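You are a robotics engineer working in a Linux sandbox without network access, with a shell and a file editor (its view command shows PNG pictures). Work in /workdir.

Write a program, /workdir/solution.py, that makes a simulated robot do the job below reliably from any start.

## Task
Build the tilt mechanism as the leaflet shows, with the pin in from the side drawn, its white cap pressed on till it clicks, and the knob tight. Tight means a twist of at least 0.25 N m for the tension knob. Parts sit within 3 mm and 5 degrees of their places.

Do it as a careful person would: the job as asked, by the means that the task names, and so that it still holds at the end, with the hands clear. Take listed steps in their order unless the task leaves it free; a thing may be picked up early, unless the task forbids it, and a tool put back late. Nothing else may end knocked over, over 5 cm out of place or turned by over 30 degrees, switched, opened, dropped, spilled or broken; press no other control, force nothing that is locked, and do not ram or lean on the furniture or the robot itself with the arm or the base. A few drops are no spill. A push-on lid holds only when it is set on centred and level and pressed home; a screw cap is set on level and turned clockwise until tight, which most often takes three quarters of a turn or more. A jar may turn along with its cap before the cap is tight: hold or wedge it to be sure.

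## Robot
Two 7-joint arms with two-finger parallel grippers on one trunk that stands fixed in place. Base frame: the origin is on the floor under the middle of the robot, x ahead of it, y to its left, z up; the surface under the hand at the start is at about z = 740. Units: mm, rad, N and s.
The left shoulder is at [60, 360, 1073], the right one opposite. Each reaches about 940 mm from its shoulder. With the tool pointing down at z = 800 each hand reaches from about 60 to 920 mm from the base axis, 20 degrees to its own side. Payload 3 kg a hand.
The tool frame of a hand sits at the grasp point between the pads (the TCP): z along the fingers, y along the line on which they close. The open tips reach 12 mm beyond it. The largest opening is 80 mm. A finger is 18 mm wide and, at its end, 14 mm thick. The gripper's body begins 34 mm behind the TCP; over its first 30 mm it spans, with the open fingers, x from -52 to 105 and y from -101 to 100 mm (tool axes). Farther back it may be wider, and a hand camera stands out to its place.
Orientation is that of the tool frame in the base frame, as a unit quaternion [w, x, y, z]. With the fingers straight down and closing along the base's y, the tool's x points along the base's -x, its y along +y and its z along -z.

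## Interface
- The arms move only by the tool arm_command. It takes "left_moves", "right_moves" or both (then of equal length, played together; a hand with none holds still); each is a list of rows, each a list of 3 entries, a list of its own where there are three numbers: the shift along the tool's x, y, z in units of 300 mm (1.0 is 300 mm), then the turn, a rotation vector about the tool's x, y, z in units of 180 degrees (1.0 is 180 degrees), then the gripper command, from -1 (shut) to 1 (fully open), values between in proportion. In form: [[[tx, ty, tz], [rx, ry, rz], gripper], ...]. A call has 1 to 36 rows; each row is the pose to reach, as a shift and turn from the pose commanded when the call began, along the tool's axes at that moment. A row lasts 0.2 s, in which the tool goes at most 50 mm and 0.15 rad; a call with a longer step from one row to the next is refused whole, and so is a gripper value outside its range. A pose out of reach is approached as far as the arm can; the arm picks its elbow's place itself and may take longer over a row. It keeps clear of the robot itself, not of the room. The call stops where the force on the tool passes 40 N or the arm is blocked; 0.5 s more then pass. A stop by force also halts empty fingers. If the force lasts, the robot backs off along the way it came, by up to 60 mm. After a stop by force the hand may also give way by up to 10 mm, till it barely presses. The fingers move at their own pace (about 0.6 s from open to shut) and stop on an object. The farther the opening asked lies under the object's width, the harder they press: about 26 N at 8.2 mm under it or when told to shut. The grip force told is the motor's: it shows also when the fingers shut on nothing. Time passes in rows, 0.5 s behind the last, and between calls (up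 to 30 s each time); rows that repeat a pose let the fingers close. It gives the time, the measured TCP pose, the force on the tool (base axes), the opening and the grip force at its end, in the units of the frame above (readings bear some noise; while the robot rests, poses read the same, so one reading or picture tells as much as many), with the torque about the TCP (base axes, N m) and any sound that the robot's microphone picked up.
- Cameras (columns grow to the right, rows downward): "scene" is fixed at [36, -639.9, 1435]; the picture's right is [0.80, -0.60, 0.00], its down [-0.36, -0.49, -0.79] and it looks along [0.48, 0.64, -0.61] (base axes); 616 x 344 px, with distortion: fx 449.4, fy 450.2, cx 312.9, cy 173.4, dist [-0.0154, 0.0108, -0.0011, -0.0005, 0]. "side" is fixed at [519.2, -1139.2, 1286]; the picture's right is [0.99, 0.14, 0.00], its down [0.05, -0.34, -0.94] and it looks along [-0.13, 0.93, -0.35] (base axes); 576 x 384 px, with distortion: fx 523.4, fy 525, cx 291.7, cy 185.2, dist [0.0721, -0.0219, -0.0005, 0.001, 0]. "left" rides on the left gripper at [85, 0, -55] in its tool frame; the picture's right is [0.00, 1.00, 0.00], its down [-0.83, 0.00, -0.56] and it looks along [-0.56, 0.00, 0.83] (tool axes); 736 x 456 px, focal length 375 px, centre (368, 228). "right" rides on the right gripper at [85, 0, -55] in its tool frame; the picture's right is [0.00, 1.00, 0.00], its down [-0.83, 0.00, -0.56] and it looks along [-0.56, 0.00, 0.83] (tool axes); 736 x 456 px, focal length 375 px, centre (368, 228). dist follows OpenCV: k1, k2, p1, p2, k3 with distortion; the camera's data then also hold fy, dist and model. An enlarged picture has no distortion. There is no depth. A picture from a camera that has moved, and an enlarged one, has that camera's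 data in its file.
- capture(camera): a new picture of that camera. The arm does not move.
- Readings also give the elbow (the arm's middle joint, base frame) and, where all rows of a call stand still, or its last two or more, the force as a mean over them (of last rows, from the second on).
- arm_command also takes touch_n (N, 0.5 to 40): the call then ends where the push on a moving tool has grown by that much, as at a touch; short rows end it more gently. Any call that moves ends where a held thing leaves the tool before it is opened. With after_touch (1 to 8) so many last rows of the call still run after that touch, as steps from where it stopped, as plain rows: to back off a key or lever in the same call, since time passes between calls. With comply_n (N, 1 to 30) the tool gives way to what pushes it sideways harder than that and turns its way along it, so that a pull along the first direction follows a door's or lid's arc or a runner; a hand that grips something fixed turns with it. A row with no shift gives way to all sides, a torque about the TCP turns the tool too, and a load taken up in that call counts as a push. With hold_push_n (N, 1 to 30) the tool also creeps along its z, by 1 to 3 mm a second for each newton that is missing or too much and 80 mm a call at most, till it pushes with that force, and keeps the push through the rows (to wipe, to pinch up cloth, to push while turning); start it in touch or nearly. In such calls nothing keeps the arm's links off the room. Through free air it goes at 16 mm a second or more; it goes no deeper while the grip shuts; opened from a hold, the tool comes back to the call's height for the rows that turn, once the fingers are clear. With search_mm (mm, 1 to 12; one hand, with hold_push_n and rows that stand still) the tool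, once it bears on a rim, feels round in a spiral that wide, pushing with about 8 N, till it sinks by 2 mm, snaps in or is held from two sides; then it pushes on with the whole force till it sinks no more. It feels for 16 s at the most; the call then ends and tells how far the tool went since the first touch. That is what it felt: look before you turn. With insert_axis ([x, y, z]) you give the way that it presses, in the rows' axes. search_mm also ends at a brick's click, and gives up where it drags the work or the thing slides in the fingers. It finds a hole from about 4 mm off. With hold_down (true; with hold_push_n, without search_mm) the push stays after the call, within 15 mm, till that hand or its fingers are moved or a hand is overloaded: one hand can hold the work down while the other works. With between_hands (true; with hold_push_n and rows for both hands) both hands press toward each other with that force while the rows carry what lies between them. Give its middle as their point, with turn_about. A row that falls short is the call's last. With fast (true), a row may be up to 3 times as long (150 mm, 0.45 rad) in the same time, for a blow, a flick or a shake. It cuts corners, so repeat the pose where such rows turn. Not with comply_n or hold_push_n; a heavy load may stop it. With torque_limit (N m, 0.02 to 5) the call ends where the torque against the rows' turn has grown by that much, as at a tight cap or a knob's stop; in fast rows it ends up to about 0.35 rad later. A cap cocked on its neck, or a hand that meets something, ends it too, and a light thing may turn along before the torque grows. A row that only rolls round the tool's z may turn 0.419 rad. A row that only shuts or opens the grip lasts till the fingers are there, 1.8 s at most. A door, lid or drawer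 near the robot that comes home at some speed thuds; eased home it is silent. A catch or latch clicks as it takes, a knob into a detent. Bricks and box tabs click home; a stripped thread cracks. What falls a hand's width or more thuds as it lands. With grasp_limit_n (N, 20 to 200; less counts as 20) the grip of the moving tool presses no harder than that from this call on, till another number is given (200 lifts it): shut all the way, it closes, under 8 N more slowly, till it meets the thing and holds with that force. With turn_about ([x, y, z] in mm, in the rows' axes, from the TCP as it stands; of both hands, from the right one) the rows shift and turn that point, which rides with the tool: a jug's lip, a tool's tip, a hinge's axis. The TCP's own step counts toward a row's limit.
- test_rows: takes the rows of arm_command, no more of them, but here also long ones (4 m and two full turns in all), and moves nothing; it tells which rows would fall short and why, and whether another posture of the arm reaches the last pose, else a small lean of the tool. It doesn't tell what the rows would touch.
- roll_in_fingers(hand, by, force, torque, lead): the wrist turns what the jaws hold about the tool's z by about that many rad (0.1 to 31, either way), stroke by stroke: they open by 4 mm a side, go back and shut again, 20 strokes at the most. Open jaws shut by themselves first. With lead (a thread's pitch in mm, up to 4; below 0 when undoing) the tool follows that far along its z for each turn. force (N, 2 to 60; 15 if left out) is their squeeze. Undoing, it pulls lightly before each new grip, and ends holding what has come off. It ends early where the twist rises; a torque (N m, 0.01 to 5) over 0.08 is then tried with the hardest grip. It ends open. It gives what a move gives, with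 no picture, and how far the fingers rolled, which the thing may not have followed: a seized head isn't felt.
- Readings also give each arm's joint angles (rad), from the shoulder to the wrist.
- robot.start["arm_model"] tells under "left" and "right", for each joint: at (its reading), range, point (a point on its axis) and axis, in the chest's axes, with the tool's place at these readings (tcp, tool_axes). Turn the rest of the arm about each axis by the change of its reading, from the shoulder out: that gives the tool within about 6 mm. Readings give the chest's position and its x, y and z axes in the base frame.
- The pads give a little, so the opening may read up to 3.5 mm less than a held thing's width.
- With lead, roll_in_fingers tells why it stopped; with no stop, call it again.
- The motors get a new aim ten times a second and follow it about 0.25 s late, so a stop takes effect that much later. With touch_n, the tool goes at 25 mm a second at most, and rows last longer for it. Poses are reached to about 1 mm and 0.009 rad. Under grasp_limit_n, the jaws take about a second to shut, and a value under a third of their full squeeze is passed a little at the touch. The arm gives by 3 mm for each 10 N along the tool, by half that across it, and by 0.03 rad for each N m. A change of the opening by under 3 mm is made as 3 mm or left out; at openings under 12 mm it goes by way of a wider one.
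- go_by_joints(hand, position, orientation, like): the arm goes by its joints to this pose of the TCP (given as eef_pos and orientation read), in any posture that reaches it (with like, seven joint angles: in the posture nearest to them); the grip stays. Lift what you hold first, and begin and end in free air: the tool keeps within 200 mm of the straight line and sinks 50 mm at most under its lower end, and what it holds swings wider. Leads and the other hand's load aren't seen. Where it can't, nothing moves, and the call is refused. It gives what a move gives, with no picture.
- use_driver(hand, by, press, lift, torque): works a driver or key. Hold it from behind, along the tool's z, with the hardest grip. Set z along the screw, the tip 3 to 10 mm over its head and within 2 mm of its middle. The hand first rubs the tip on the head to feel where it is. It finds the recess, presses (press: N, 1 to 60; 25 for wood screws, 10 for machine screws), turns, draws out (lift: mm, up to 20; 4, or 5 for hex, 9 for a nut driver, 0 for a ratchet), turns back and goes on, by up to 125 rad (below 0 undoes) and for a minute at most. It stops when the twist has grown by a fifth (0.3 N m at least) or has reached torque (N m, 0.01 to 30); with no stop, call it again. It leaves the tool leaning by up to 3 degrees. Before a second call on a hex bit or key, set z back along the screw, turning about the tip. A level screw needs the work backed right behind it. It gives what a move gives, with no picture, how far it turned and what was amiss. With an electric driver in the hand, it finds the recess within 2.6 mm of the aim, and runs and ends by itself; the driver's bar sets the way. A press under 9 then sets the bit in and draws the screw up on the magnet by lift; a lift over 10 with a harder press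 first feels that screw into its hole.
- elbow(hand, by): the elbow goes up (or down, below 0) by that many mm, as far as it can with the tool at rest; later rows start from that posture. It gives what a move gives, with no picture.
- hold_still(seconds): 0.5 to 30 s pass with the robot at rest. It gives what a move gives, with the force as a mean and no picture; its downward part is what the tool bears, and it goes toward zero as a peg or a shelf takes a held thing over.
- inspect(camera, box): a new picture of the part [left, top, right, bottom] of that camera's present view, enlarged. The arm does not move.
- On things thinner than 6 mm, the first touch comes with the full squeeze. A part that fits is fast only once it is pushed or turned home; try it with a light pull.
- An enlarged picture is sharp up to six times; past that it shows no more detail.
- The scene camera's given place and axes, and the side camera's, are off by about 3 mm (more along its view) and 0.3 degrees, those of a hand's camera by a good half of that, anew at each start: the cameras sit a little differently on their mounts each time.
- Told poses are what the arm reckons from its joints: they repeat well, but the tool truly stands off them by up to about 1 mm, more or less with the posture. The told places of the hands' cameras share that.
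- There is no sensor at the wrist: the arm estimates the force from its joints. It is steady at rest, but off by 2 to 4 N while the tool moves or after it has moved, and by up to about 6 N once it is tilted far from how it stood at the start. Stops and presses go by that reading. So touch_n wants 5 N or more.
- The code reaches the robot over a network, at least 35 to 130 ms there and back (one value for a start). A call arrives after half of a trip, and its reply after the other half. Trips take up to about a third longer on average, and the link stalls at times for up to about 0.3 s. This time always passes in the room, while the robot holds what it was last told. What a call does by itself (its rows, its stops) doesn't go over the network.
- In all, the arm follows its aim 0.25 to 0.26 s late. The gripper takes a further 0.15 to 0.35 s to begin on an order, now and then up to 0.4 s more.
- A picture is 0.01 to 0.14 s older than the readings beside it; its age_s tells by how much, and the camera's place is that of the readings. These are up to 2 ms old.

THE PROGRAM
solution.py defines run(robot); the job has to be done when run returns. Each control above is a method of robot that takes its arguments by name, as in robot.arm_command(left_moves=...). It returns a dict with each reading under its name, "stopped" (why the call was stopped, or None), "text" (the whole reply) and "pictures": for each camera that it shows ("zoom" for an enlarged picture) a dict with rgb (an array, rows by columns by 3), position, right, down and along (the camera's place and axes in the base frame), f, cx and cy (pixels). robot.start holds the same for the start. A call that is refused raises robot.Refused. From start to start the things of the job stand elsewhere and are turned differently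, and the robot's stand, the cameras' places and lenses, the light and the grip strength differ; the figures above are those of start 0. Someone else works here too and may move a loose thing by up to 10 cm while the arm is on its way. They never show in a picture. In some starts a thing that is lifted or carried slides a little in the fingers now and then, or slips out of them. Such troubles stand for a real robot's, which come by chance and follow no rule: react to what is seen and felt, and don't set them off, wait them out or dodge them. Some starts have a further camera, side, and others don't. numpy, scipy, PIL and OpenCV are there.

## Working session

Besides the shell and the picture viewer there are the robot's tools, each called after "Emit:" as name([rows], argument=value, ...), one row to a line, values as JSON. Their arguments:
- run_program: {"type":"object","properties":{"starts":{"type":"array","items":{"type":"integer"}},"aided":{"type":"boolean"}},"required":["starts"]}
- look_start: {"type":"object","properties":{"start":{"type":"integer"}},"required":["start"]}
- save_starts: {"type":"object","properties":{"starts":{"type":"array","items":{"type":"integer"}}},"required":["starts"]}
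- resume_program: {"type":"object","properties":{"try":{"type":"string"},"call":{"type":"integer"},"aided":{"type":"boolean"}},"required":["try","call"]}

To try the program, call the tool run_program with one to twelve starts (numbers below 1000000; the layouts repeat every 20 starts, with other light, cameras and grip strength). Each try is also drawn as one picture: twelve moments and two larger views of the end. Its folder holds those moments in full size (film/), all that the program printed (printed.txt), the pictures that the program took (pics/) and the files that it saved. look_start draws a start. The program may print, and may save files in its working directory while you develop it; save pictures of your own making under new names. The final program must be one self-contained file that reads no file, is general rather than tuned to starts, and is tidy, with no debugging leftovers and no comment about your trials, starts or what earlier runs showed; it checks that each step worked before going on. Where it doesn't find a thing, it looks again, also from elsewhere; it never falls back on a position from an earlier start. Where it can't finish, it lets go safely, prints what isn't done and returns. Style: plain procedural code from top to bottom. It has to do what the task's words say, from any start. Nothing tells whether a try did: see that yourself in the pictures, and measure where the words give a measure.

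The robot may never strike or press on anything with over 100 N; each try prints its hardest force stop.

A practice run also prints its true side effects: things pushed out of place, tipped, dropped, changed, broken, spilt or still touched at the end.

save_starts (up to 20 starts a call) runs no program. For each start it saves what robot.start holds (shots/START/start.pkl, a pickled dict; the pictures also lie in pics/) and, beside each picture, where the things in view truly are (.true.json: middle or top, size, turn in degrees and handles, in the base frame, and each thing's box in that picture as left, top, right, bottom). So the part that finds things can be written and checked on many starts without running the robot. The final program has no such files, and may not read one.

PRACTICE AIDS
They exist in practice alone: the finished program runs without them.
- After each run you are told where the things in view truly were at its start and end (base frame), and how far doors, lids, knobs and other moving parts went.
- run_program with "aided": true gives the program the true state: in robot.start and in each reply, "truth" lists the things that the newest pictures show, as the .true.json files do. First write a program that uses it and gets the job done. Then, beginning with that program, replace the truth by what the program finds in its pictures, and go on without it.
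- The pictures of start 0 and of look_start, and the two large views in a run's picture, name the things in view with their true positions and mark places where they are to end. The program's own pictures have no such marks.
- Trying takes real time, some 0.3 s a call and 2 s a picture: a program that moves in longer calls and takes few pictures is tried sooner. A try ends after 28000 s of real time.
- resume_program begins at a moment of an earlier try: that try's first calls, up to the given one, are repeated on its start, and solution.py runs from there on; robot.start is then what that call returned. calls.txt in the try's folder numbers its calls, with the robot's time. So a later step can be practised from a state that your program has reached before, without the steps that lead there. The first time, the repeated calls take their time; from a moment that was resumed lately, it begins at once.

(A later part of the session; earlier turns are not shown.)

Emit:
run_program(starts=[30,31,32,33,34,35,36,37,38,39], aided=true)

```text
start 30: the program ran to its end; ended at 8 s after 9 calls; force stops 0; side effects: none; picture: runs/019_start30/film.png
truly, at the start (base frame, mm): seat plate middle [699.0, 135.0, 791.0], turned -86.0 degrees; rubber stop middle [508.0, 139.0, 745.0], turned 29.0 degrees; rubber stop middle [469.0, 202.0, 745.0], turned 114.0 degrees; rocker housing middle [784.0, 432.0, 770.0], turned -9.0 degrees; pivot pin middle [645.0, 452.0, 770.0], turned 0.0 degrees; spring cup middle [729.0, -21.0, 745.0], turned -72.0 degrees; tilt spring middle [498.0, 27.0, 760.0], turned -93.0 degrees; spring cover middle [693.0, -192.0, 753.0], turned -31.0 degrees; pin cap middle [557.0, -40.0, 769.0], turned 180.0 degrees; tension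 knob middle [663.0, 290.0, 754.0], turned -156.0 degrees
truly, at the end (base frame, mm): seat plate middle [699.0, 135.0, 791.0], turned -86.0 degrees; rubber stop middle [508.0, 139.0, 745.0], turned 29.0 degrees; rubber stop middle [469.0, 202.0, 745.0], turned 114.0 degrees; rocker housing middle [784.0, 432.0, 770.0], turned -9.0 degrees; pivot pin middle [645.0, 452.0, 770.0], turned 0.0 degrees; spring cup middle [729.0, -21.0, 745.0], turned -72.0 degrees; tilt spring middle [498.0, 27.0, 760.0], turned -93.0 degrees; spring cover middle [693.0, -192.0, 753.0], turned -31.0 degrees; pin cap middle [557.0, -40.0, 769.0], turned 180.0 degrees; tension knob middle [663.0, 290.0, 754.0], turned -156.0 degrees
   fit 001 other share 0.74 at [ 461.33  422.21 1112.05] yaw -180.0 moved [ 0.37  1.41 -1.25  0.08 -0.01 -0.01]
   fit 002 other share 0.67 at [ 405.1   -51.78 1082.19] yaw -179.9 moved [ 2.3  -1.68 -1.29  0.19 -0.03 -0.09]
      [1 t=2.8] l n=6 [ 450.1  190.7 1060.3] F [-1.6  0.   0.5] M [ 0.13 -0.17  0.05] o 80.0 g 0.1 E [ 137.  334. 1389.] q [ 0.07 -0.    0.25  2.07  0.18  1.64  0.28]  
      [1 t=2.8] r n=6 [ 449.6 -189.8 1059.9] F [-0.4 -0.7  1.2] M [ 0.07 -0.11 -0.34] o 80.0 g 0.1 E [ 139. -334. 1389.] q [ 0.4   0.   -0.08  2.06  0.18  1.65  0.28]  
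      [4 t=5.2] l n=5 [ 619.9  188.5 1059.5] F [-1.6  0.7 -0.2] M [ 0.26 -0.1   0.18] o 80.0 g 0.2 E [ 251.  327. 1336.] q [0.08 0.38 0.21 1.54 0.04 1.61 0.29]  
      [4 t=5.2] r n=5 [ 620.3 -190.3 1060.6] F [-2.1 -1.7  0.3] M [ 0.07 -0.15 -0.52] o 80.0 g 0.1 E [ 244. -304. 1337.] q [ 0.34  0.37 -0.1   1.54  0.13  1.61  0.22]  
      [7 t=7.9] l n=6 [ 560.    50.3 1059.4] F [ 0.3 -0.3 -0.7] M [ 0.11  0.08 -0.07] o 80.0 g 0.1 E [ 140.  312. 1386.] q [ 0.27  0.04  0.32  2.12 -0.21  0.79  0.72]  
      [7 t=7.9] r n=6 [ 559.5 -370.1 1060.3] F [-0.9  0.7 -0.2] M [-0.03 -0.12 -0.16] o 80.0 g 0.0 E [ 102. -370. 1397.] q [ 0.21 -0.13 -0.23  2.24 -0.04  1.03  0.01]

start 31: the program crashed; ended at 0 s after 1 calls; force stops 0; side effects: none; picture: runs/019_start31/film.png
truly, at the start (base frame, mm): seat plate middle [470.0, 71.0, 791.0], turned 173.0 degrees; rubber stop middle [392.0, 242.0, 745.0], turned -30.0 degrees; rubber stop middle [580.0, 250.0, 745.0], turned 60.0 degrees; rocker housing middle [521.0, 332.0, 770.0], turned 179.0 degrees; pivot pin middle [444.0, 352.0, 770.0], turned 0.0 degrees; spring cup middle [491.0, -358.0, 745.0], turned -104.0 degrees; tilt spring middle [663.0, -323.0, 760.0], turned -157.0 degrees; spring cover middle [330.0, -59.0, 753.0], turned 133.0 degrees; pin cap middle [357.0, -140.0, 769.0], turned 180.0 degrees; tension knob middle [485.0, -206.0, 754.0], turned -140.0 degrees; leaflet middle [739.0, 57.0, 873.0], turned -88.0 degrees
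truly, at the end (base frame, mm): seat plate middle [470.0, 71.0, 791.0], turned 173.0 degrees; rubber stop middle [392.0, 242.0, 745.0], turned -30.0 degrees; rubber stop middle [580.0, 250.0, 745.0], turned 60.0 degrees; rocker housing middle [521.0, 332.0, 770.0], turned 179.0 degrees; pivot pin middle [444.0, 352.0, 770.0], turned 0.0 degrees; spring cup middle [491.0, -358.0, 745.0], turned -104.0 degrees; tilt spring middle [663.0, -323.0, 760.0], turned -157.0 degrees; spring cover middle [330.0, -59.0, 753.0], turned 133.0 degrees; pin cap middle [357.0, -140.0, 769.0], turned 180.0 degrees; tension knob middle [485.0, -206.0, 754.0], turned -140.0 degrees; leaflet middle [739.0, 57.0, 873.0], turned -88.0 degrees
   fit 001 other share 0.71 at [ 549.96  360.3  1097.95] yaw -179.9 moved [-4.06 -1.91  4.45 -0.04 -0.01  0.05]
   fit 002 other share 0.71 at [ 567.98 -123.79 1031.32] yaw -180.0 moved [ 1.32 -0.49 -1.82  0.01 -0.02 -0.  ]
Traceback (most recent call last):
  File "solution.py", line 537, in run
    move({h: down((x, SIDE[h] * 190, 1060), 0, tilt) for h in SIDE})
    ~~~~^^^^^^^^^^^^^^^^^^^^^^^^^^^^^^^^^^^^^^^^^^^^^^^^^^^^^^^^^^^^
  File "solution.py", line 393, in move
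    stopped = call("arm_command", **rows, **options)["stopped"]
              ~~~~^^^^^^^^^^^^^^^^^^^^^^^^^^^^^^^^^^
  File "solution.py", line 577, in call
    r = _call(control, **arguments)
  File "solution.py", line 297, in call
    reply = getattr(state.robot, control)(**arguments)
Refused: 1.0025 is not a number from -1 to 1

start 32: the program ran to its end; ended at 6 s after 9 calls; force stops 0; side effects: none; picture: runs/019_start32/film.png
truly, at the start (base frame, mm): seat plate middle [697.0, 101.0, 791.0], turned 1.0 degrees; rubber stop middle [473.0, 401.0, 745.0], turned 23.0 degrees; rubber stop middle [437.0, 8.0, 745.0], turned 161.0 degrees; rocker housing middle [493.0, 275.0, 770.0], turned -66.0 degrees; pivot pin middle [595.0, 402.0, 770.0], turned 0.0 degrees; spring cup middle [651.0, -348.0, 745.0], turned -85.0 degrees; tilt spring middle [432.0, -102.0, 760.0], turned 161.0 degrees; spring cover middle [746.0, -125.0, 753.0], turned -99.0 degrees; pin cap middle [507.0, -90.0, 769.0], turned 180.0 degrees; tension knob middle [545.0, -179.0, 754.0], turned 3.0 degrees
truly, at the end (base frame, mm): seat plate middle [697.0, 101.0, 791.0], turned 1.0 degrees; rubber stop middle [473.0, 401.0, 745.0], turned 23.0 degrees; rubber stop middle [437.0, 8.0, 745.0], turned 161.0 degrees; rocker housing middle [493.0, 275.0, 770.0], turned -66.0 degrees; pivot pin middle [595.0, 402.0, 770.0], turned 0.0 degrees; spring cup middle [651.0, -348.0, 745.0], turned -85.0 degrees; tilt spring middle [432.0, -102.0, 760.0], turned 161.0 degrees; spring cover middle [746.0, -125.0, 753.0], turned -99.0 degrees; pin cap middle [507.0, -90.0, 769.0], turned 180.0 degrees; tension knob middle [545.0, -179.0, 754.0], turned 3.0 degrees
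   fit 001 other share 0.79 at [ 590.2   301.25 1050.08] yaw 179.7 moved [ 3.8   2.95 -4.28 -0.21 -0.01  0.14]
   fit 002 other share 0.72 at [ 650.3  -176.29 1045.81] yaw 179.9 moved [-2.4   0.91  0.79 -0.12 -0.01  0.05]
      [1 t=1.8] l n=5 [ 450.   189.5 1060.1] F [-0.3 -1.2 -1.1] M [ 0.06 -0.05  0.01] o 80.0 g 0.1 E [ 138.  334. 1389.] q [ 0.18 -0.    0.15  2.07  0.17  1.64  0.29]  
      [1 t=1.8] r n=5 [ 450.1 -189.8 1060. ] F [1.2 2.3 0.5] M [-0.2   0.01  0.06] o 80.0 g 0.1 E [ 137. -334. 1389.] q [ 0.2  -0.    0.12  2.07  0.18  1.64  0.29]  
      [4 t=3.5] l n=5 [ 620.   190.7 1059.9] F [ 0.7 -1.8 -1.5] M [ 0.16 -0.01 -0.05] o 80.0 g 0.1 E [ 250.  320. 1336.] q [0.16 0.38 0.12 1.54 0.07 1.62 0.26]  
      [4 t=3.5] r n=5 [ 620.  -190.1 1059.7] F [ 0.6  1.6 -0.2] M [-0.24  0.13  0.  ] o 80.0 g 0.1 E [ 249. -318. 1336.] q [0.18 0.38 0.09 1.54 0.07 1.61 0.26]  
      [7 t=5.5] l n=6 [ 560.2  101.2 1058.8] F [-1.5 -2.5 -0.5] M [ 0.22 -0.12 -0.03] o 80.0 g 0.1 E [ 119.  324. 1392.] q [ 0.29 -0.04  0.21  2.22 -0.16  0.75  0.61]  
      [7 t=5.5] r n=6 [ 560.2 -317.7 1059.7] F [ 0.9  1.1 -1. ] M [-0.14  0.15  0.09] o 80.0 g 0.0 E [ 103. -356. 1397.] q [ 0.08 -0.12  0.    2.24  0.    1.02  0.08]

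start 33: the program ran to its end; ended at 7 s after 9 calls; force stops 0; side effects: none; picture: runs/019_start33/film.png
truly, at the start (base frame, mm): seat plate middle [582.0, -53.0, 791.0], turned -174.0 degrees; rubber stop middle [448.0, 99.0, 745.0], turned 24.0 degrees; rubber stop middle [620.0, 154.0, 745.0], turned 34.0 degrees; rocker housing middle [710.0, 261.0, 770.0], turned -64.0 degrees; pivot pin middle [594.0, 302.0, 770.0], turned 0.0 degrees; spring cup middle [681.0, -368.0, 745.0], turned 69.0 degrees; tilt spring middle [559.0, -275.0, 760.0], turned -160.0 degrees; spring cover middle [476.0, -309.0, 753.0], turned 141.0 degrees; pin cap middle [507.0, -190.0, 769.0], turned 180.0 degrees; tension knob middle [710.0, -269.0, 754.0], turned 119.0 degrees
truly, at the end (base frame, mm): seat plate middle [582.0, -53.0, 791.0], turned -174.0 degrees; rubber stop middle [448.0, 99.0, 745.0], turned 24.0 degrees; rubber stop middle [620.0, 154.0, 745.0], turned 34.0 degrees; rocker housing middle [710.0, 261.0, 770.0], turned -64.0 degrees; pivot pin middle [594.0, 302.0, 770.0], turned 0.0 degrees; spring cup middle [681.0, -368.0, 745.0], turned 69.0 degrees; tilt spring middle [559.0, -275.0, 760.0], turned -160.0 degrees; spring cover middle [476.0, -309.0, 753.0], turned 141.0 degrees; pin cap middle [507.0, -190.0, 769.0], turned 180.0 degrees; tension knob middle [710.0, -269.0, 754.0], turned 119.0 degrees
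   fit 001 other share 0.75 at [ 603.2   214.   1057.83] yaw -180.0 moved [ 2.9   0.8  -5.43  0.01  0.01 -0.03]
   fit 002 other share 0.80 at [ 469.16 -257.58 1053.38] yaw -180.0 moved [ 0.34 -1.39 -2.48 -0.1  -0.02  0.08]
      [1 t=1.9] l n=5 [ 449.9  189.2 1060. ] F [ 0.5 -0.5  0. ] M [ 0.2   0.04 -0.03] o 80.0 g 0.0 E [ 138.  334. 1389.] q [ 0.19 -0.    0.14  2.07  0.18  1.64  0.29]  
      [1 t=1.9] r n=5 [ 450.3 -190.5 1059.6] F [-0.3  0.8  1.8] M [ 0.14 -0.15  0.16] o 80.0 g 0.0 E [ 138. -334. 1389.] q [ 0.18 -0.    0.15  2.07  0.18  1.64  0.28]  
      [4 t=3.7] l n=5 [ 620.2  190.  1059.7] F [-0.1 -0.2  1.1] M [-0.03 -0.09 -0.04] o 80.0 g 0.0 E [ 249.  319. 1336.] q [0.17 0.38 0.11 1.54 0.07 1.61 0.26]  
      [4 t=3.7] r n=5 [ 620.3 -189.6 1059.6] F [-0.5 -0.8  1.4] M [ 0.06 -0.06  0.04] o 80.0 g 0.1 E [ 250. -319. 1335.] q [0.16 0.38 0.12 1.53 0.06 1.62 0.27]  
      [7 t=6.5] l n=6 [ 559.8  413.6 1059.5] F [ 0.5 -0.2  1.3] M [ 0.13 -0.01 -0.03] o 80.0 g 0.0 E [ 103.  367. 1397.] q [-0.03 -0.12 -0.07  2.24 -0.01  1.02 -0.1 ]  
      [7 t=6.5] r n=6 [ 560.6   -7.8 1060. ] F [-1.2  0.2  1.4] M [-0.13 -0.11 -0.18] o 80.0 g 0.0 E [ 157. -297. 1378.] q [ 0.41  0.11  0.23  2.02 -0.23  0.82  0.79]

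start 34: the program ran to its end; ended at 6 s after 9 calls; force stops 0; side effects: none; picture: runs/019_start34/film.png
truly, at the start (base frame, mm): seat plate middle [617.0, 81.0, 791.0], turned 178.0 degrees; rubber stop middle [685.0, 422.0, 745.0], turned -162.0 degrees; rubber stop middle [439.0, 247.0, 745.0], turned 146.0 degrees; rocker housing middle [708.0, 265.0, 770.0], turned -106.0 degrees; pivot pin middle [594.0, 352.0, 770.0], turned 0.0 degrees; spring cup middle [570.0, -182.0, 745.0], turned 170.0 degrees; tilt spring middle [458.0, -298.0, 760.0], turned 46.0 degrees; spring cover middle [758.0, -147.0, 753.0], turned 22.0 degrees; pin cap middle [507.0, -140.0, 769.0], turned 180.0 degrees; tension knob middle [582.0, -296.0, 754.0], turned -150.0 degrees
truly, at the end (base frame, mm): seat plate middle [617.0, 81.0, 791.0], turned 178.0 degrees; rubber stop middle [685.0, 422.0, 745.0], turned -162.0 degrees; rubber stop middle [439.0, 247.0, 745.0], turned 146.0 degrees; rocker housing middle [708.0, 265.0, 770.0], turned -106.0 degrees; pivot pin middle [594.0, 352.0, 770.0], turned 0.0 degrees; spring cup middle [570.0, -182.0, 745.0], turned 170.0 degrees; tilt spring middle [458.0, -298.0, 760.0], turned 46.0 degrees; spring cover middle [758.0, -147.0, 753.0], turned 22.0 degrees; pin cap middle [507.0, -140.0, 769.0], turned 180.0 degrees; tension knob middle [582.0, -296.0, 754.0], turned -150.0 degrees
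   fit 001 other share 0.73 at [ 500.81  246.22 1079.7 ] yaw -179.9 moved [ 3.39 -0.18 -3.    0.15 -0.01 -0.11]
   fit 002 other share 0.69 at [ 507.58 -174.06 1083.61] yaw 179.9 moved [-1.18  0.14  2.79 -0.19 -0.02  0.13]
      [1 t=2.0] l n=5 [ 449.9  190.1 1060.4] F [ 1.   1.8 -0.3] M [-0.02  0.08  0.17] o 80.0 g 0.0 E [ 138.  334. 1389.] q [0.18 0.   0.14 2.07 0.18 1.65 0.28]  
      [1 t=2.0] r n=5 [ 450.2 -189.6 1059.9] F [-1.3  0.7 -1.8] M [-0.1  -0.02 -0.07] o 80.0 g 0.0 E [ 138. -334. 1389.] q [ 0.27 -0.    0.06  2.07  0.18  1.64  0.28]  
      [4 t=3.8] l n=5 [ 620.7  190.  1060.1] F [-0.7  0.9 -0.6] M [-0.11 -0.07 -0.01] o 80.0 g 0.0 E [ 249.  319. 1336.] q [0.17 0.38 0.11 1.54 0.07 1.61 0.26]  
      [4 t=3.8] r n=5 [ 619.8 -191.2 1060.3] F [-0.3  1.1  0.4] M [-0.22 -0.03 -0.03] o 80.0 g 0.1 E [ 247. -313. 1337.] q [0.23 0.38 0.03 1.54 0.09 1.61 0.25]  
      [7 t=5.9] l n=6 [ 559.9  109.4 1059.6] F [0.9 0.5 0.5] M [-0.11  0.05  0.01] o 80.0 g 0.0 E [ 116.  327. 1393.] q [ 0.29 -0.06  0.19  2.23 -0.16  0.74  0.59]  
      [7 t=5.9] r n=6 [ 559.3 -308.8 1059.9] F [0.4 0.3 0.3] M [-0.04  0.22 -0.03] o 80.0 g 0.0 E [ 104. -357. 1397.] q [ 0.15 -0.12 -0.05  2.24 -0.01  1.03  0.11]

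start 35: the program ran to its end; ended at 7 s after 9 calls; force stops 0; side effects: none; picture: runs/019_start35/film.png
truly, at the start (base frame, mm): seat plate middle [609.0, -99.0, 790.0], turned -88.0 degrees; rubber stop middle [481.0, 330.0, 745.0], turned 54.0 degrees; rubber stop middle [711.0, 337.0, 745.0], turned -24.0 degrees; rocker housing middle [433.0, 207.0, 770.0], turned -24.0 degrees; pivot pin middle [544.0, 352.0, 770.0], turned 0.0 degrees; spring cup middle [428.0, -301.0, 745.0], turned 161.0 degrees; tilt spring middle [396.0, -156.0, 760.0], turned -42.0 degrees; spring cover middle [680.0, -250.0, 753.0], turned 26.0 degrees; pin cap middle [457.0, -140.0, 769.0], turned 180.0 degrees; tension knob middle [506.0, -296.0, 754.0], turned 176.0 degrees; leaflet middle [875.0, 73.0, 873.0], turned -103.0 degrees; masking tape middle [925.0, -390.0, 752.0], turned -90.0 degrees
truly, at the end (base frame, mm): seat plate middle [609.0, -99.0, 790.0], turned -88.0 degrees; rubber stop middle [481.0, 330.0, 745.0], turned 54.0 degrees; rubber stop middle [711.0, 337.0, 745.0], turned -24.0 degrees; rocker housing middle [433.0, 207.0, 770.0], turned -24.0 degrees; pivot pin middle [544.0, 352.0, 770.0], turned 0.0 degrees; spring cup middle [428.0, -301.0, 745.0], turned 161.0 degrees; tilt spring middle [396.0, -156.0, 760.0], turned -42.0 degrees; spring cover middle [680.0, -250.0, 753.0], turned 26.0 degrees; pin cap middle [457.0, -140.0, 769.0], turned 180.0 degrees; tension knob middle [506.0, -296.0, 754.0], turned 176.0 degrees; leaflet middle [875.0, 73.0, 873.0], turned -103.0 degrees
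   fit 001 other share 0.76 at [ 553.38  216.33 1028.52] yaw -179.9 moved [ 2.22  1.54 -0.62  0.09 -0.03  0.02]
   fit 002 other share 0.78 at [ 655.27 -204.94 1040.27] yaw -180.0 moved [-0.16 -1.44 -0.08 -0.03 -0.01  0.08]
      [1 t=2.0] l n=6 [ 450.4  190.1 1060.1] F [-0.6 -2.  -1.8] M [0.47 0.22 0.25] o 80.0 g 0.1 E [ 138.  334. 1389.] q [ 0.21 -0.    0.11  2.07  0.18  1.64  0.28]  
      [1 t=2.0] r n=6 [ 449.7 -189.9 1060.4] F [-0.1  0.1 -0.3] M [ 0.23  0.04 -0.09] o 80.0 g 0.1 E [ 137. -334. 1389.] q [ 0.2  -0.    0.12  2.07  0.18  1.64  0.28]  
      [4 t=4.5] l n=5 [ 619.5  189.3 1059. ] F [-2.3 -2.2 -1.3] M [ 0.28 -0.07  0.17] o 80.0 g 0.1 E [ 248.  317. 1337.] q [0.19 0.38 0.09 1.55 0.07 1.61 0.26]  
      [4 t=4.5] r n=5 [ 620.2 -189.9 1059.2] F [ 0.6 -0.3 -2. ] M [ 0.22  0.18 -0.15] o 80.0 g 0.0 E [ 248. -318. 1336.] q [0.18 0.38 0.09 1.54 0.07 1.61 0.26]  
      [7 t=6.4] l n=6 [ 559.    72.7 1060.5] F [-0.6 -1.3  0. ] M [ 0.07 -0.02  0.21] o 80.0 g 0.1 E [ 130.  317. 1389.] q [ 0.36  0.    0.19  2.16 -0.19  0.78  0.67]  
      [7 t=6.4] r n=6 [ 559.6 -346.9 1060.4] F [-0.5 -0.9 -0.8] M [ 0.27  0.   -0.01] o 80.0 g 0.0 E [ 101. -360. 1397.] q [ 0.05 -0.13 -0.02  2.25  0.    1.02  0.03]

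start 36: the program ran to its end; ended at 6 s after 9 calls; force stops 0; side effects: none; picture: runs/019_start36/film.png
truly, at the start (base frame, mm): seat plate middle [640.0, -104.0, 791.0], turned 172.0 degrees; rubber stop middle [518.0, -62.0, 745.0], turned -173.0 degrees; rubber stop middle [726.0, 79.0, 745.0], turned -10.0 degrees; rocker housing middle [737.0, 198.0, 770.0], turned 13.0 degrees; pivot pin middle [644.0, 252.0, 770.0], turned 0.0 degrees; spring cup middle [612.0, -351.0, 745.0], turned 90.0 degrees; tilt spring middle [496.0, -360.0, 760.0], turned 141.0 degrees; spring cover middle [849.0, -379.0, 753.0], turned -69.0 degrees; pin cap middle [557.0, -240.0, 769.0], turned 180.0 degrees; tension knob middle [793.0, -224.0, 754.0], turned 159.0 degrees; leaflet middle [975.0, -90.0, 873.0], turned -99.0 degrees
truly, at the end (base frame, mm): seat plate middle [640.0, -104.0, 791.0], turned 172.0 degrees; rubber stop middle [518.0, -62.0, 745.0], turned -173.0 degrees; rubber stop middle [726.0, 79.0, 745.0], turned -10.0 degrees; rocker housing middle [737.0, 198.0, 770.0], turned 13.0 degrees; pivot pin middle [644.0, 252.0, 770.0], turned 0.0 degrees; spring cup middle [612.0, -351.0, 745.0], turned 90.0 degrees; tilt spring middle [496.0, -360.0, 760.0], turned 141.0 degrees; spring cover middle [849.0, -379.0, 753.0], turned -69.0 degrees; pin cap middle [557.0, -240.0, 769.0], turned 180.0 degrees; tension knob middle [793.0, -224.0, 754.0], turned 159.0 degrees
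   fit 001 other share 0.69 at [ 644.82  123.26 1026.69] yaw 180.0 moved [-1.72 -0.74 -0.29  0.03 -0.02  0.  ]
   fit 002 other share 0.77 at [ 564.81 -334.89 1067.43] yaw 180.0 moved [ 1.69  0.11  1.38 -0.08 -0.02  0.03]
      [1 t=2.2] l n=6 [ 449.9  189.9 1060.5] F [-2.   2.  -0.4] M [-0.04 -0.08  0.16] o 79.9 g 0.1 E [ 137.  334. 1389.] q [ 0.24 -0.    0.08  2.07  0.18  1.64  0.28]  
      [1 t=2.2] r n=6 [ 450.1 -190.1 1059.5] F [-0.3 -1.   0.3] M [ 0.11 -0.2  -0.26] o 79.9 g 0.0 E [ 138. -334. 1389.] q [0.15 0.   0.17 2.07 0.18 1.64 0.28]  
      [4 t=4.1] l n=5 [ 620.1  190.9 1060.2] F [-2.4 -1.  -0.6] M [ 0.12 -0.1  -0.1 ] o 79.9 g 0.1 E [ 248.  315. 1336.] q [0.21 0.38 0.05 1.54 0.09 1.61 0.25]  
      [4 t=4.1] r n=5 [ 619.7 -191.  1061. ] F [-0.9 -1.8  1. ] M [ 0.39 -0.14 -0.35] o 79.9 g 0.1 E [ 249. -322. 1336.] q [0.14 0.38 0.14 1.54 0.06 1.62 0.27]  
      [7 t=6.1] l n=6 [ 559.3  328.7 1059.3] F [-5.5  0.   0.2] M [-0.12 -0.37  0.05] o 79.9 g 0.1 E [ 102.  359. 1397.] q [ 0.11 -0.13 -0.04  2.25 -0.01  1.02  0.07]  
      [7 t=6.1] r n=6 [ 560.9  -89.  1058.6] F [ 0.7 -0.7  0.5] M [ 0.27 -0.14 -0.38] o 79.9 g 0.0 E [ 125. -321. 1391.] q [ 0.28 -0.02  0.24  2.2  -0.18  0.76  0.65]

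start 37: the program ran to its end; ended at 6 s after 9 calls; force stops 0; side effects: none; picture: runs/019_start37/film.png
truly, at the start (base frame, mm): seat plate middle [591.0, 142.0, 791.0], turned -178.0 degrees; rubber stop middle [495.0, 381.0, 745.0], turned 14.0 degrees; rubber stop middle [724.0, 396.0, 745.0], turned 51.0 degrees; rocker housing middle [636.0, 291.0, 770.0], turned -91.0 degrees; pivot pin middle [595.0, 402.0, 770.0], turned 0.0 degrees; spring cup middle [606.0, -145.0, 745.0], turned -138.0 degrees; tilt spring middle [759.0, -154.0, 760.0], turned 19.0 degrees; spring cover middle [482.0, -236.0, 753.0], turned 155.0 degrees; pin cap middle [507.0, -90.0, 769.0], turned 180.0 degrees; tension knob middle [451.0, 17.0, 754.0], turned 82.0 degrees; leaflet middle [922.0, 49.0, 873.0], turned -93.0 degrees
truly, at the end (base frame, mm): seat plate middle [591.0, 142.0, 791.0], turned -178.0 degrees; rubber stop middle [495.0, 381.0, 745.0], turned 14.0 degrees; rubber stop middle [724.0, 396.0, 745.0], turned 51.0 degrees; rocker housing middle [636.0, 291.0, 770.0], turned -91.0 degrees; pivot pin middle [595.0, 402.0, 770.0], turned 0.0 degrees; spring cup middle [606.0, -145.0, 745.0], turned -138.0 degrees; tilt spring middle [759.0, -154.0, 760.0], turned 19.0 degrees; spring cover middle [482.0, -236.0, 753.0], turned 155.0 degrees; pin cap middle [507.0, -90.0, 769.0], turned 180.0 degrees; tension knob middle [451.0, 17.0, 754.0], turned 82.0 degrees; leaflet middle [922.0, 49.0, 873.0], turned -93.0 degrees
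   fit 001 other share 0.71 at [ 481.92  415.7  1101.91] yaw -179.8 moved [-1.02 -1.    2.39  0.07  0.    0.04]
   fit 002 other share 0.67 at [ 626.57 -141.55 1017.96] yaw 179.9 moved [-1.18 -0.96  4.64 -0.05 -0.02  0.02]
      [1 t=2.0] l n=6 [ 449.   189.4 1059.9] F [-0.8  0.3  0.2] M [-0.21 -0.1  -0.15] o 79.9 g 0.0 E [ 139.  334. 1389.] q [0.09 0.   0.23 2.06 0.18 1.65 0.29]  
      [1 t=2.0] r n=6 [ 449.9 -189.8 1060.4] F [-0.8 -1.1  1.1] M [-0.02 -0.06  0.02] o 79.9 g 0.0 E [ 138. -334. 1389.] q [ 0.22 -0.    0.11  2.07  0.18  1.64  0.28]  
      [4 t=3.7] l n=5 [ 621.1  190.2 1060.4] F [-1.4  0.1  0.6] M [-0.25 -0.06 -0.04] o 79.9 g 0.0 E [ 250.  326. 1336.] q [0.1  0.38 0.2  1.54 0.04 1.61 0.28]  
      [4 t=3.7] r n=5 [ 620.3 -190.8 1059.5] F [-1.9 -1.1  1.3] M [-0.01 -0.24  0.  ] o 79.9 g 0.1 E [ 248. -316. 1336.] q [0.2  0.38 0.07 1.54 0.07 1.61 0.26]  
      [7 t=6.2] l n=5 [ 560.8   50.6 1060.2] F [-1.2 -1.5  2.2] M [0.05 0.04 0.07] o 79.9 g 0.1 E [ 140.  311. 1386.] q [ 0.28  0.04  0.3   2.12 -0.21  0.79  0.72]  
      [7 t=6.2] r n=5 [ 561.1 -369.5 1059.6] F [-0.7 -1.3  1.2] M [-0.07 -0.12 -0.09] o 79.9 g 0.0 E [ 103. -363. 1397.] q [ 0.04 -0.12 -0.06  2.24  0.    1.02 -0.02]

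start 38: the program ran to its end; ended at 9 s after 9 calls; force stops 0; side effects: none; picture: runs/019_start38/film.png
truly, at the start (base frame, mm): seat plate middle [635.0, 117.0, 791.0], turned 90.0 degrees; rubber stop middle [614.0, -2.0, 745.0], turned 148.0 degrees; rubber stop middle [650.0, 344.0, 745.0], turned 145.0 degrees; rocker housing middle [743.0, 402.0, 770.0], turned -9.0 degrees; pivot pin middle [595.0, 452.0, 770.0], turned 0.0 degrees; spring cup middle [643.0, -133.0, 745.0], turned 148.0 degrees; tilt spring middle [466.0, 6.0, 760.0], turned -159.0 degrees; spring cover middle [746.0, -159.0, 753.0], turned -75.0 degrees; pin cap middle [507.0, -40.0, 769.0], turned 180.0 degrees; tension knob middle [546.0, -174.0, 754.0], turned -85.0 degrees
truly, at the end (base frame, mm): seat plate middle [635.0, 117.0, 791.0], turned 90.0 degrees; rubber stop middle [614.0, -2.0, 745.0], turned 148.0 degrees; rubber stop middle [650.0, 344.0, 745.0], turned 145.0 degrees; rocker housing middle [743.0, 402.0, 770.0], turned -9.0 degrees; pivot pin middle [595.0, 452.0, 770.0], turned 0.0 degrees; spring cup middle [643.0, -133.0, 745.0], turned 148.0 degrees; tilt spring middle [466.0, 6.0, 760.0], turned -159.0 degrees; spring cover middle [746.0, -159.0, 753.0], turned -75.0 degrees; pin cap middle [507.0, -40.0, 769.0], turned 180.0 degrees; tension knob middle [546.0, -174.0, 754.0], turned -85.0 degrees; leaflet middle [927.0, 64.0, 873.0], turned -95.0 degrees
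   fit 001 other share 0.81 at [ 472.25  383.07 1042.01] yaw 179.9 moved [-0.26 -2.92 -1.91  0.23 -0.01 -0.14]
   fit 002 other share 0.66 at [ 403.28  -54.32 1049.92] yaw 179.9 moved [ 3.72 -0.32 -0.62 -0.08 -0.04  0.09]
      [1 t=2.6] l n=5 [ 449.3  191.  1060.6] F [-0.2  0.4 -0.7] M [-0.14  0.09  0.02] o 80.0 g 0.1 E [ 137.  334. 1389.] q [ 0.09 -0.01  0.23  2.07  0.18  1.64  0.28]  
      [1 t=2.6] r n=5 [ 449.1 -188.9 1059.9] F [-1.2  1.4  1.5] M [ 0.02 -0.11 -0.04] o 80.0 g 0.1 E [ 137. -334. 1389.] q [ 0.46 -0.   -0.14  2.07  0.18  1.64  0.28]  
      [4 t=5.3] l n=5 [ 620.5  188.3 1059.3] F [-1.   2.2  0. ] M [-0.3  -0.13  0.14] o 80.0 g 0.0 E [ 251.  325. 1335.] q [0.1  0.39 0.2  1.54 0.04 1.61 0.29]  
      [4 t=5.3] r n=5 [ 620.4 -191.  1059.8] F [-2.2  1.8  0.1] M [-0.16 -0.11  0.09] o 80.0 g 0.1 E [ 244. -298. 1335.] q [ 0.39  0.38 -0.16  1.53  0.14  1.62  0.21]  
      [7 t=8.2] l n=6 [ 560.    63.4 1059.8] F [-0.9 -0.4  0.3] M [0.14 0.01 0.15] o 80.0 g 0.0 E [ 134.  315. 1388.] q [ 0.27  0.02  0.29  2.14 -0.2   0.78  0.69]  
      [7 t=8.2] r n=6 [ 561.3 -355.7 1059.1] F [ 0.2  0.9 -1.4] M [-0.14 -0.01 -0.08] o 80.0 g 0.1 E [ 103. -370. 1397.] q [ 0.28 -0.13 -0.27  2.25 -0.04  1.02  0.04]

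start 39: the program ran to its end; ended at 7 s after 9 calls; force stops 0; side effects: none; picture: runs/019_start39/film.png
truly, at the start (base frame, mm): seat plate middle [655.0, 209.0, 791.0], turned -136.0 degrees; rubber stop middle [746.0, 505.0, 745.0], turned -25.0 degrees; rubber stop middle [704.0, 394.0, 745.0], turned 30.0 degrees; rocker housing middle [473.0, 226.0, 770.0], turned 174.0 degrees; pivot pin middle [594.0, 452.0, 770.0], turned 0.0 degrees; spring cup middle [524.0, -157.0, 745.0], turned 123.0 degrees; tilt spring middle [591.0, -65.0, 760.0], turned -50.0 degrees; spring cover middle [754.0, -216.0, 753.0], turned 17.0 degrees; pin cap middle [507.0, -40.0, 769.0], turned 180.0 degrees; tension knob middle [656.0, -66.0, 754.0], turned 3.0 degrees
truly, at the end (base frame, mm): seat plate middle [655.0, 209.0, 791.0], turned -136.0 degrees; rubber stop middle [746.0, 505.0, 745.0], turned -25.0 degrees; rubber stop middle [704.0, 394.0, 745.0], turned 30.0 degrees; rocker housing middle [473.0, 226.0, 770.0], turned 174.0 degrees; pivot pin middle [594.0, 452.0, 770.0], turned 0.0 degrees; spring cup middle [524.0, -157.0, 745.0], turned 123.0 degrees; tilt spring middle [591.0, -65.0, 760.0], turned -50.0 degrees; spring cover middle [754.0, -216.0, 753.0], turned 17.0 degrees; pin cap middle [507.0, -40.0, 769.0], turned 180.0 degrees; tension knob middle [656.0, -66.0, 754.0], turned 3.0 degrees; leaflet middle [926.0, 156.0, 873.0], turned -97.0 degrees
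   fit 001 other share 0.81 at [ 438.09  358.96 1028.22] yaw -180.0 moved [-0.99  0.66 -0.92 -0.04 -0.02 -0.01]
   fit 002 other share 0.71 at [ 478.98  -72.78 1035.19] yaw 179.9 moved [ 0.41  1.52  1.21 -0.17 -0.04  0.11]
      [1 t=2.6] l n=5 [ 450.2  190.  1059.6] F [-2.8 -0.1 -0.3] M [-0.08  0.04  0.11] o 80.0 g 0.1 E [ 138.  334. 1389.] q [0.17 0.   0.15 2.07 0.18 1.64 0.28]  
      [1 t=2.6] r n=5 [ 449.7 -189.  1059.9] F [ 1.1  2.3 -1.2] M [-0.18  0.    0.36] o 80.0 g 0.0 E [ 138. -334. 1389.] q [ 0.39 -0.   -0.06  2.07  0.18  1.64  0.28]  
      [4 t=4.7] l n=5 [ 620.4  189.9 1059.9] F [-1.2 -0.3  0.1] M [-0.11 -0.02  0.1 ] o 80.0 g 0.0 E [ 249.  319. 1337.] q [0.16 0.38 0.12 1.54 0.06 1.61 0.27]  
      [4 t=4.7] r n=5 [ 620.3 -190.7 1059.8] F [ 1.2  0.8 -1. ] M [-0.17  0.14  0.27] o 80.0 g 0.0 E [ 244. -304. 1337.] q [ 0.33  0.38 -0.09  1.54  0.12  1.61  0.23]  
      [7 t=6.6] l n=5 [ 559.4  155.4 1060.3] F [ 0.  -0.5 -1. ] M [ 0.03  0.14 -0.03] o 80.0 g 0.1 E [ 100.  336. 1396.] q [ 0.23 -0.12  0.17  2.3  -0.11  0.73  0.48]  
      [7 t=6.6] r n=5 [ 560.  -264.6 1060.2] F [ 1.1 -1.9 -0.8] M [ 0.21 -0.21  0.17] o 80.0 g 0.0 E [ 110. -355. 1396.] q [ 0.31 -0.1  -0.12  2.22 -0.01  1.03  0.2 ]
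```

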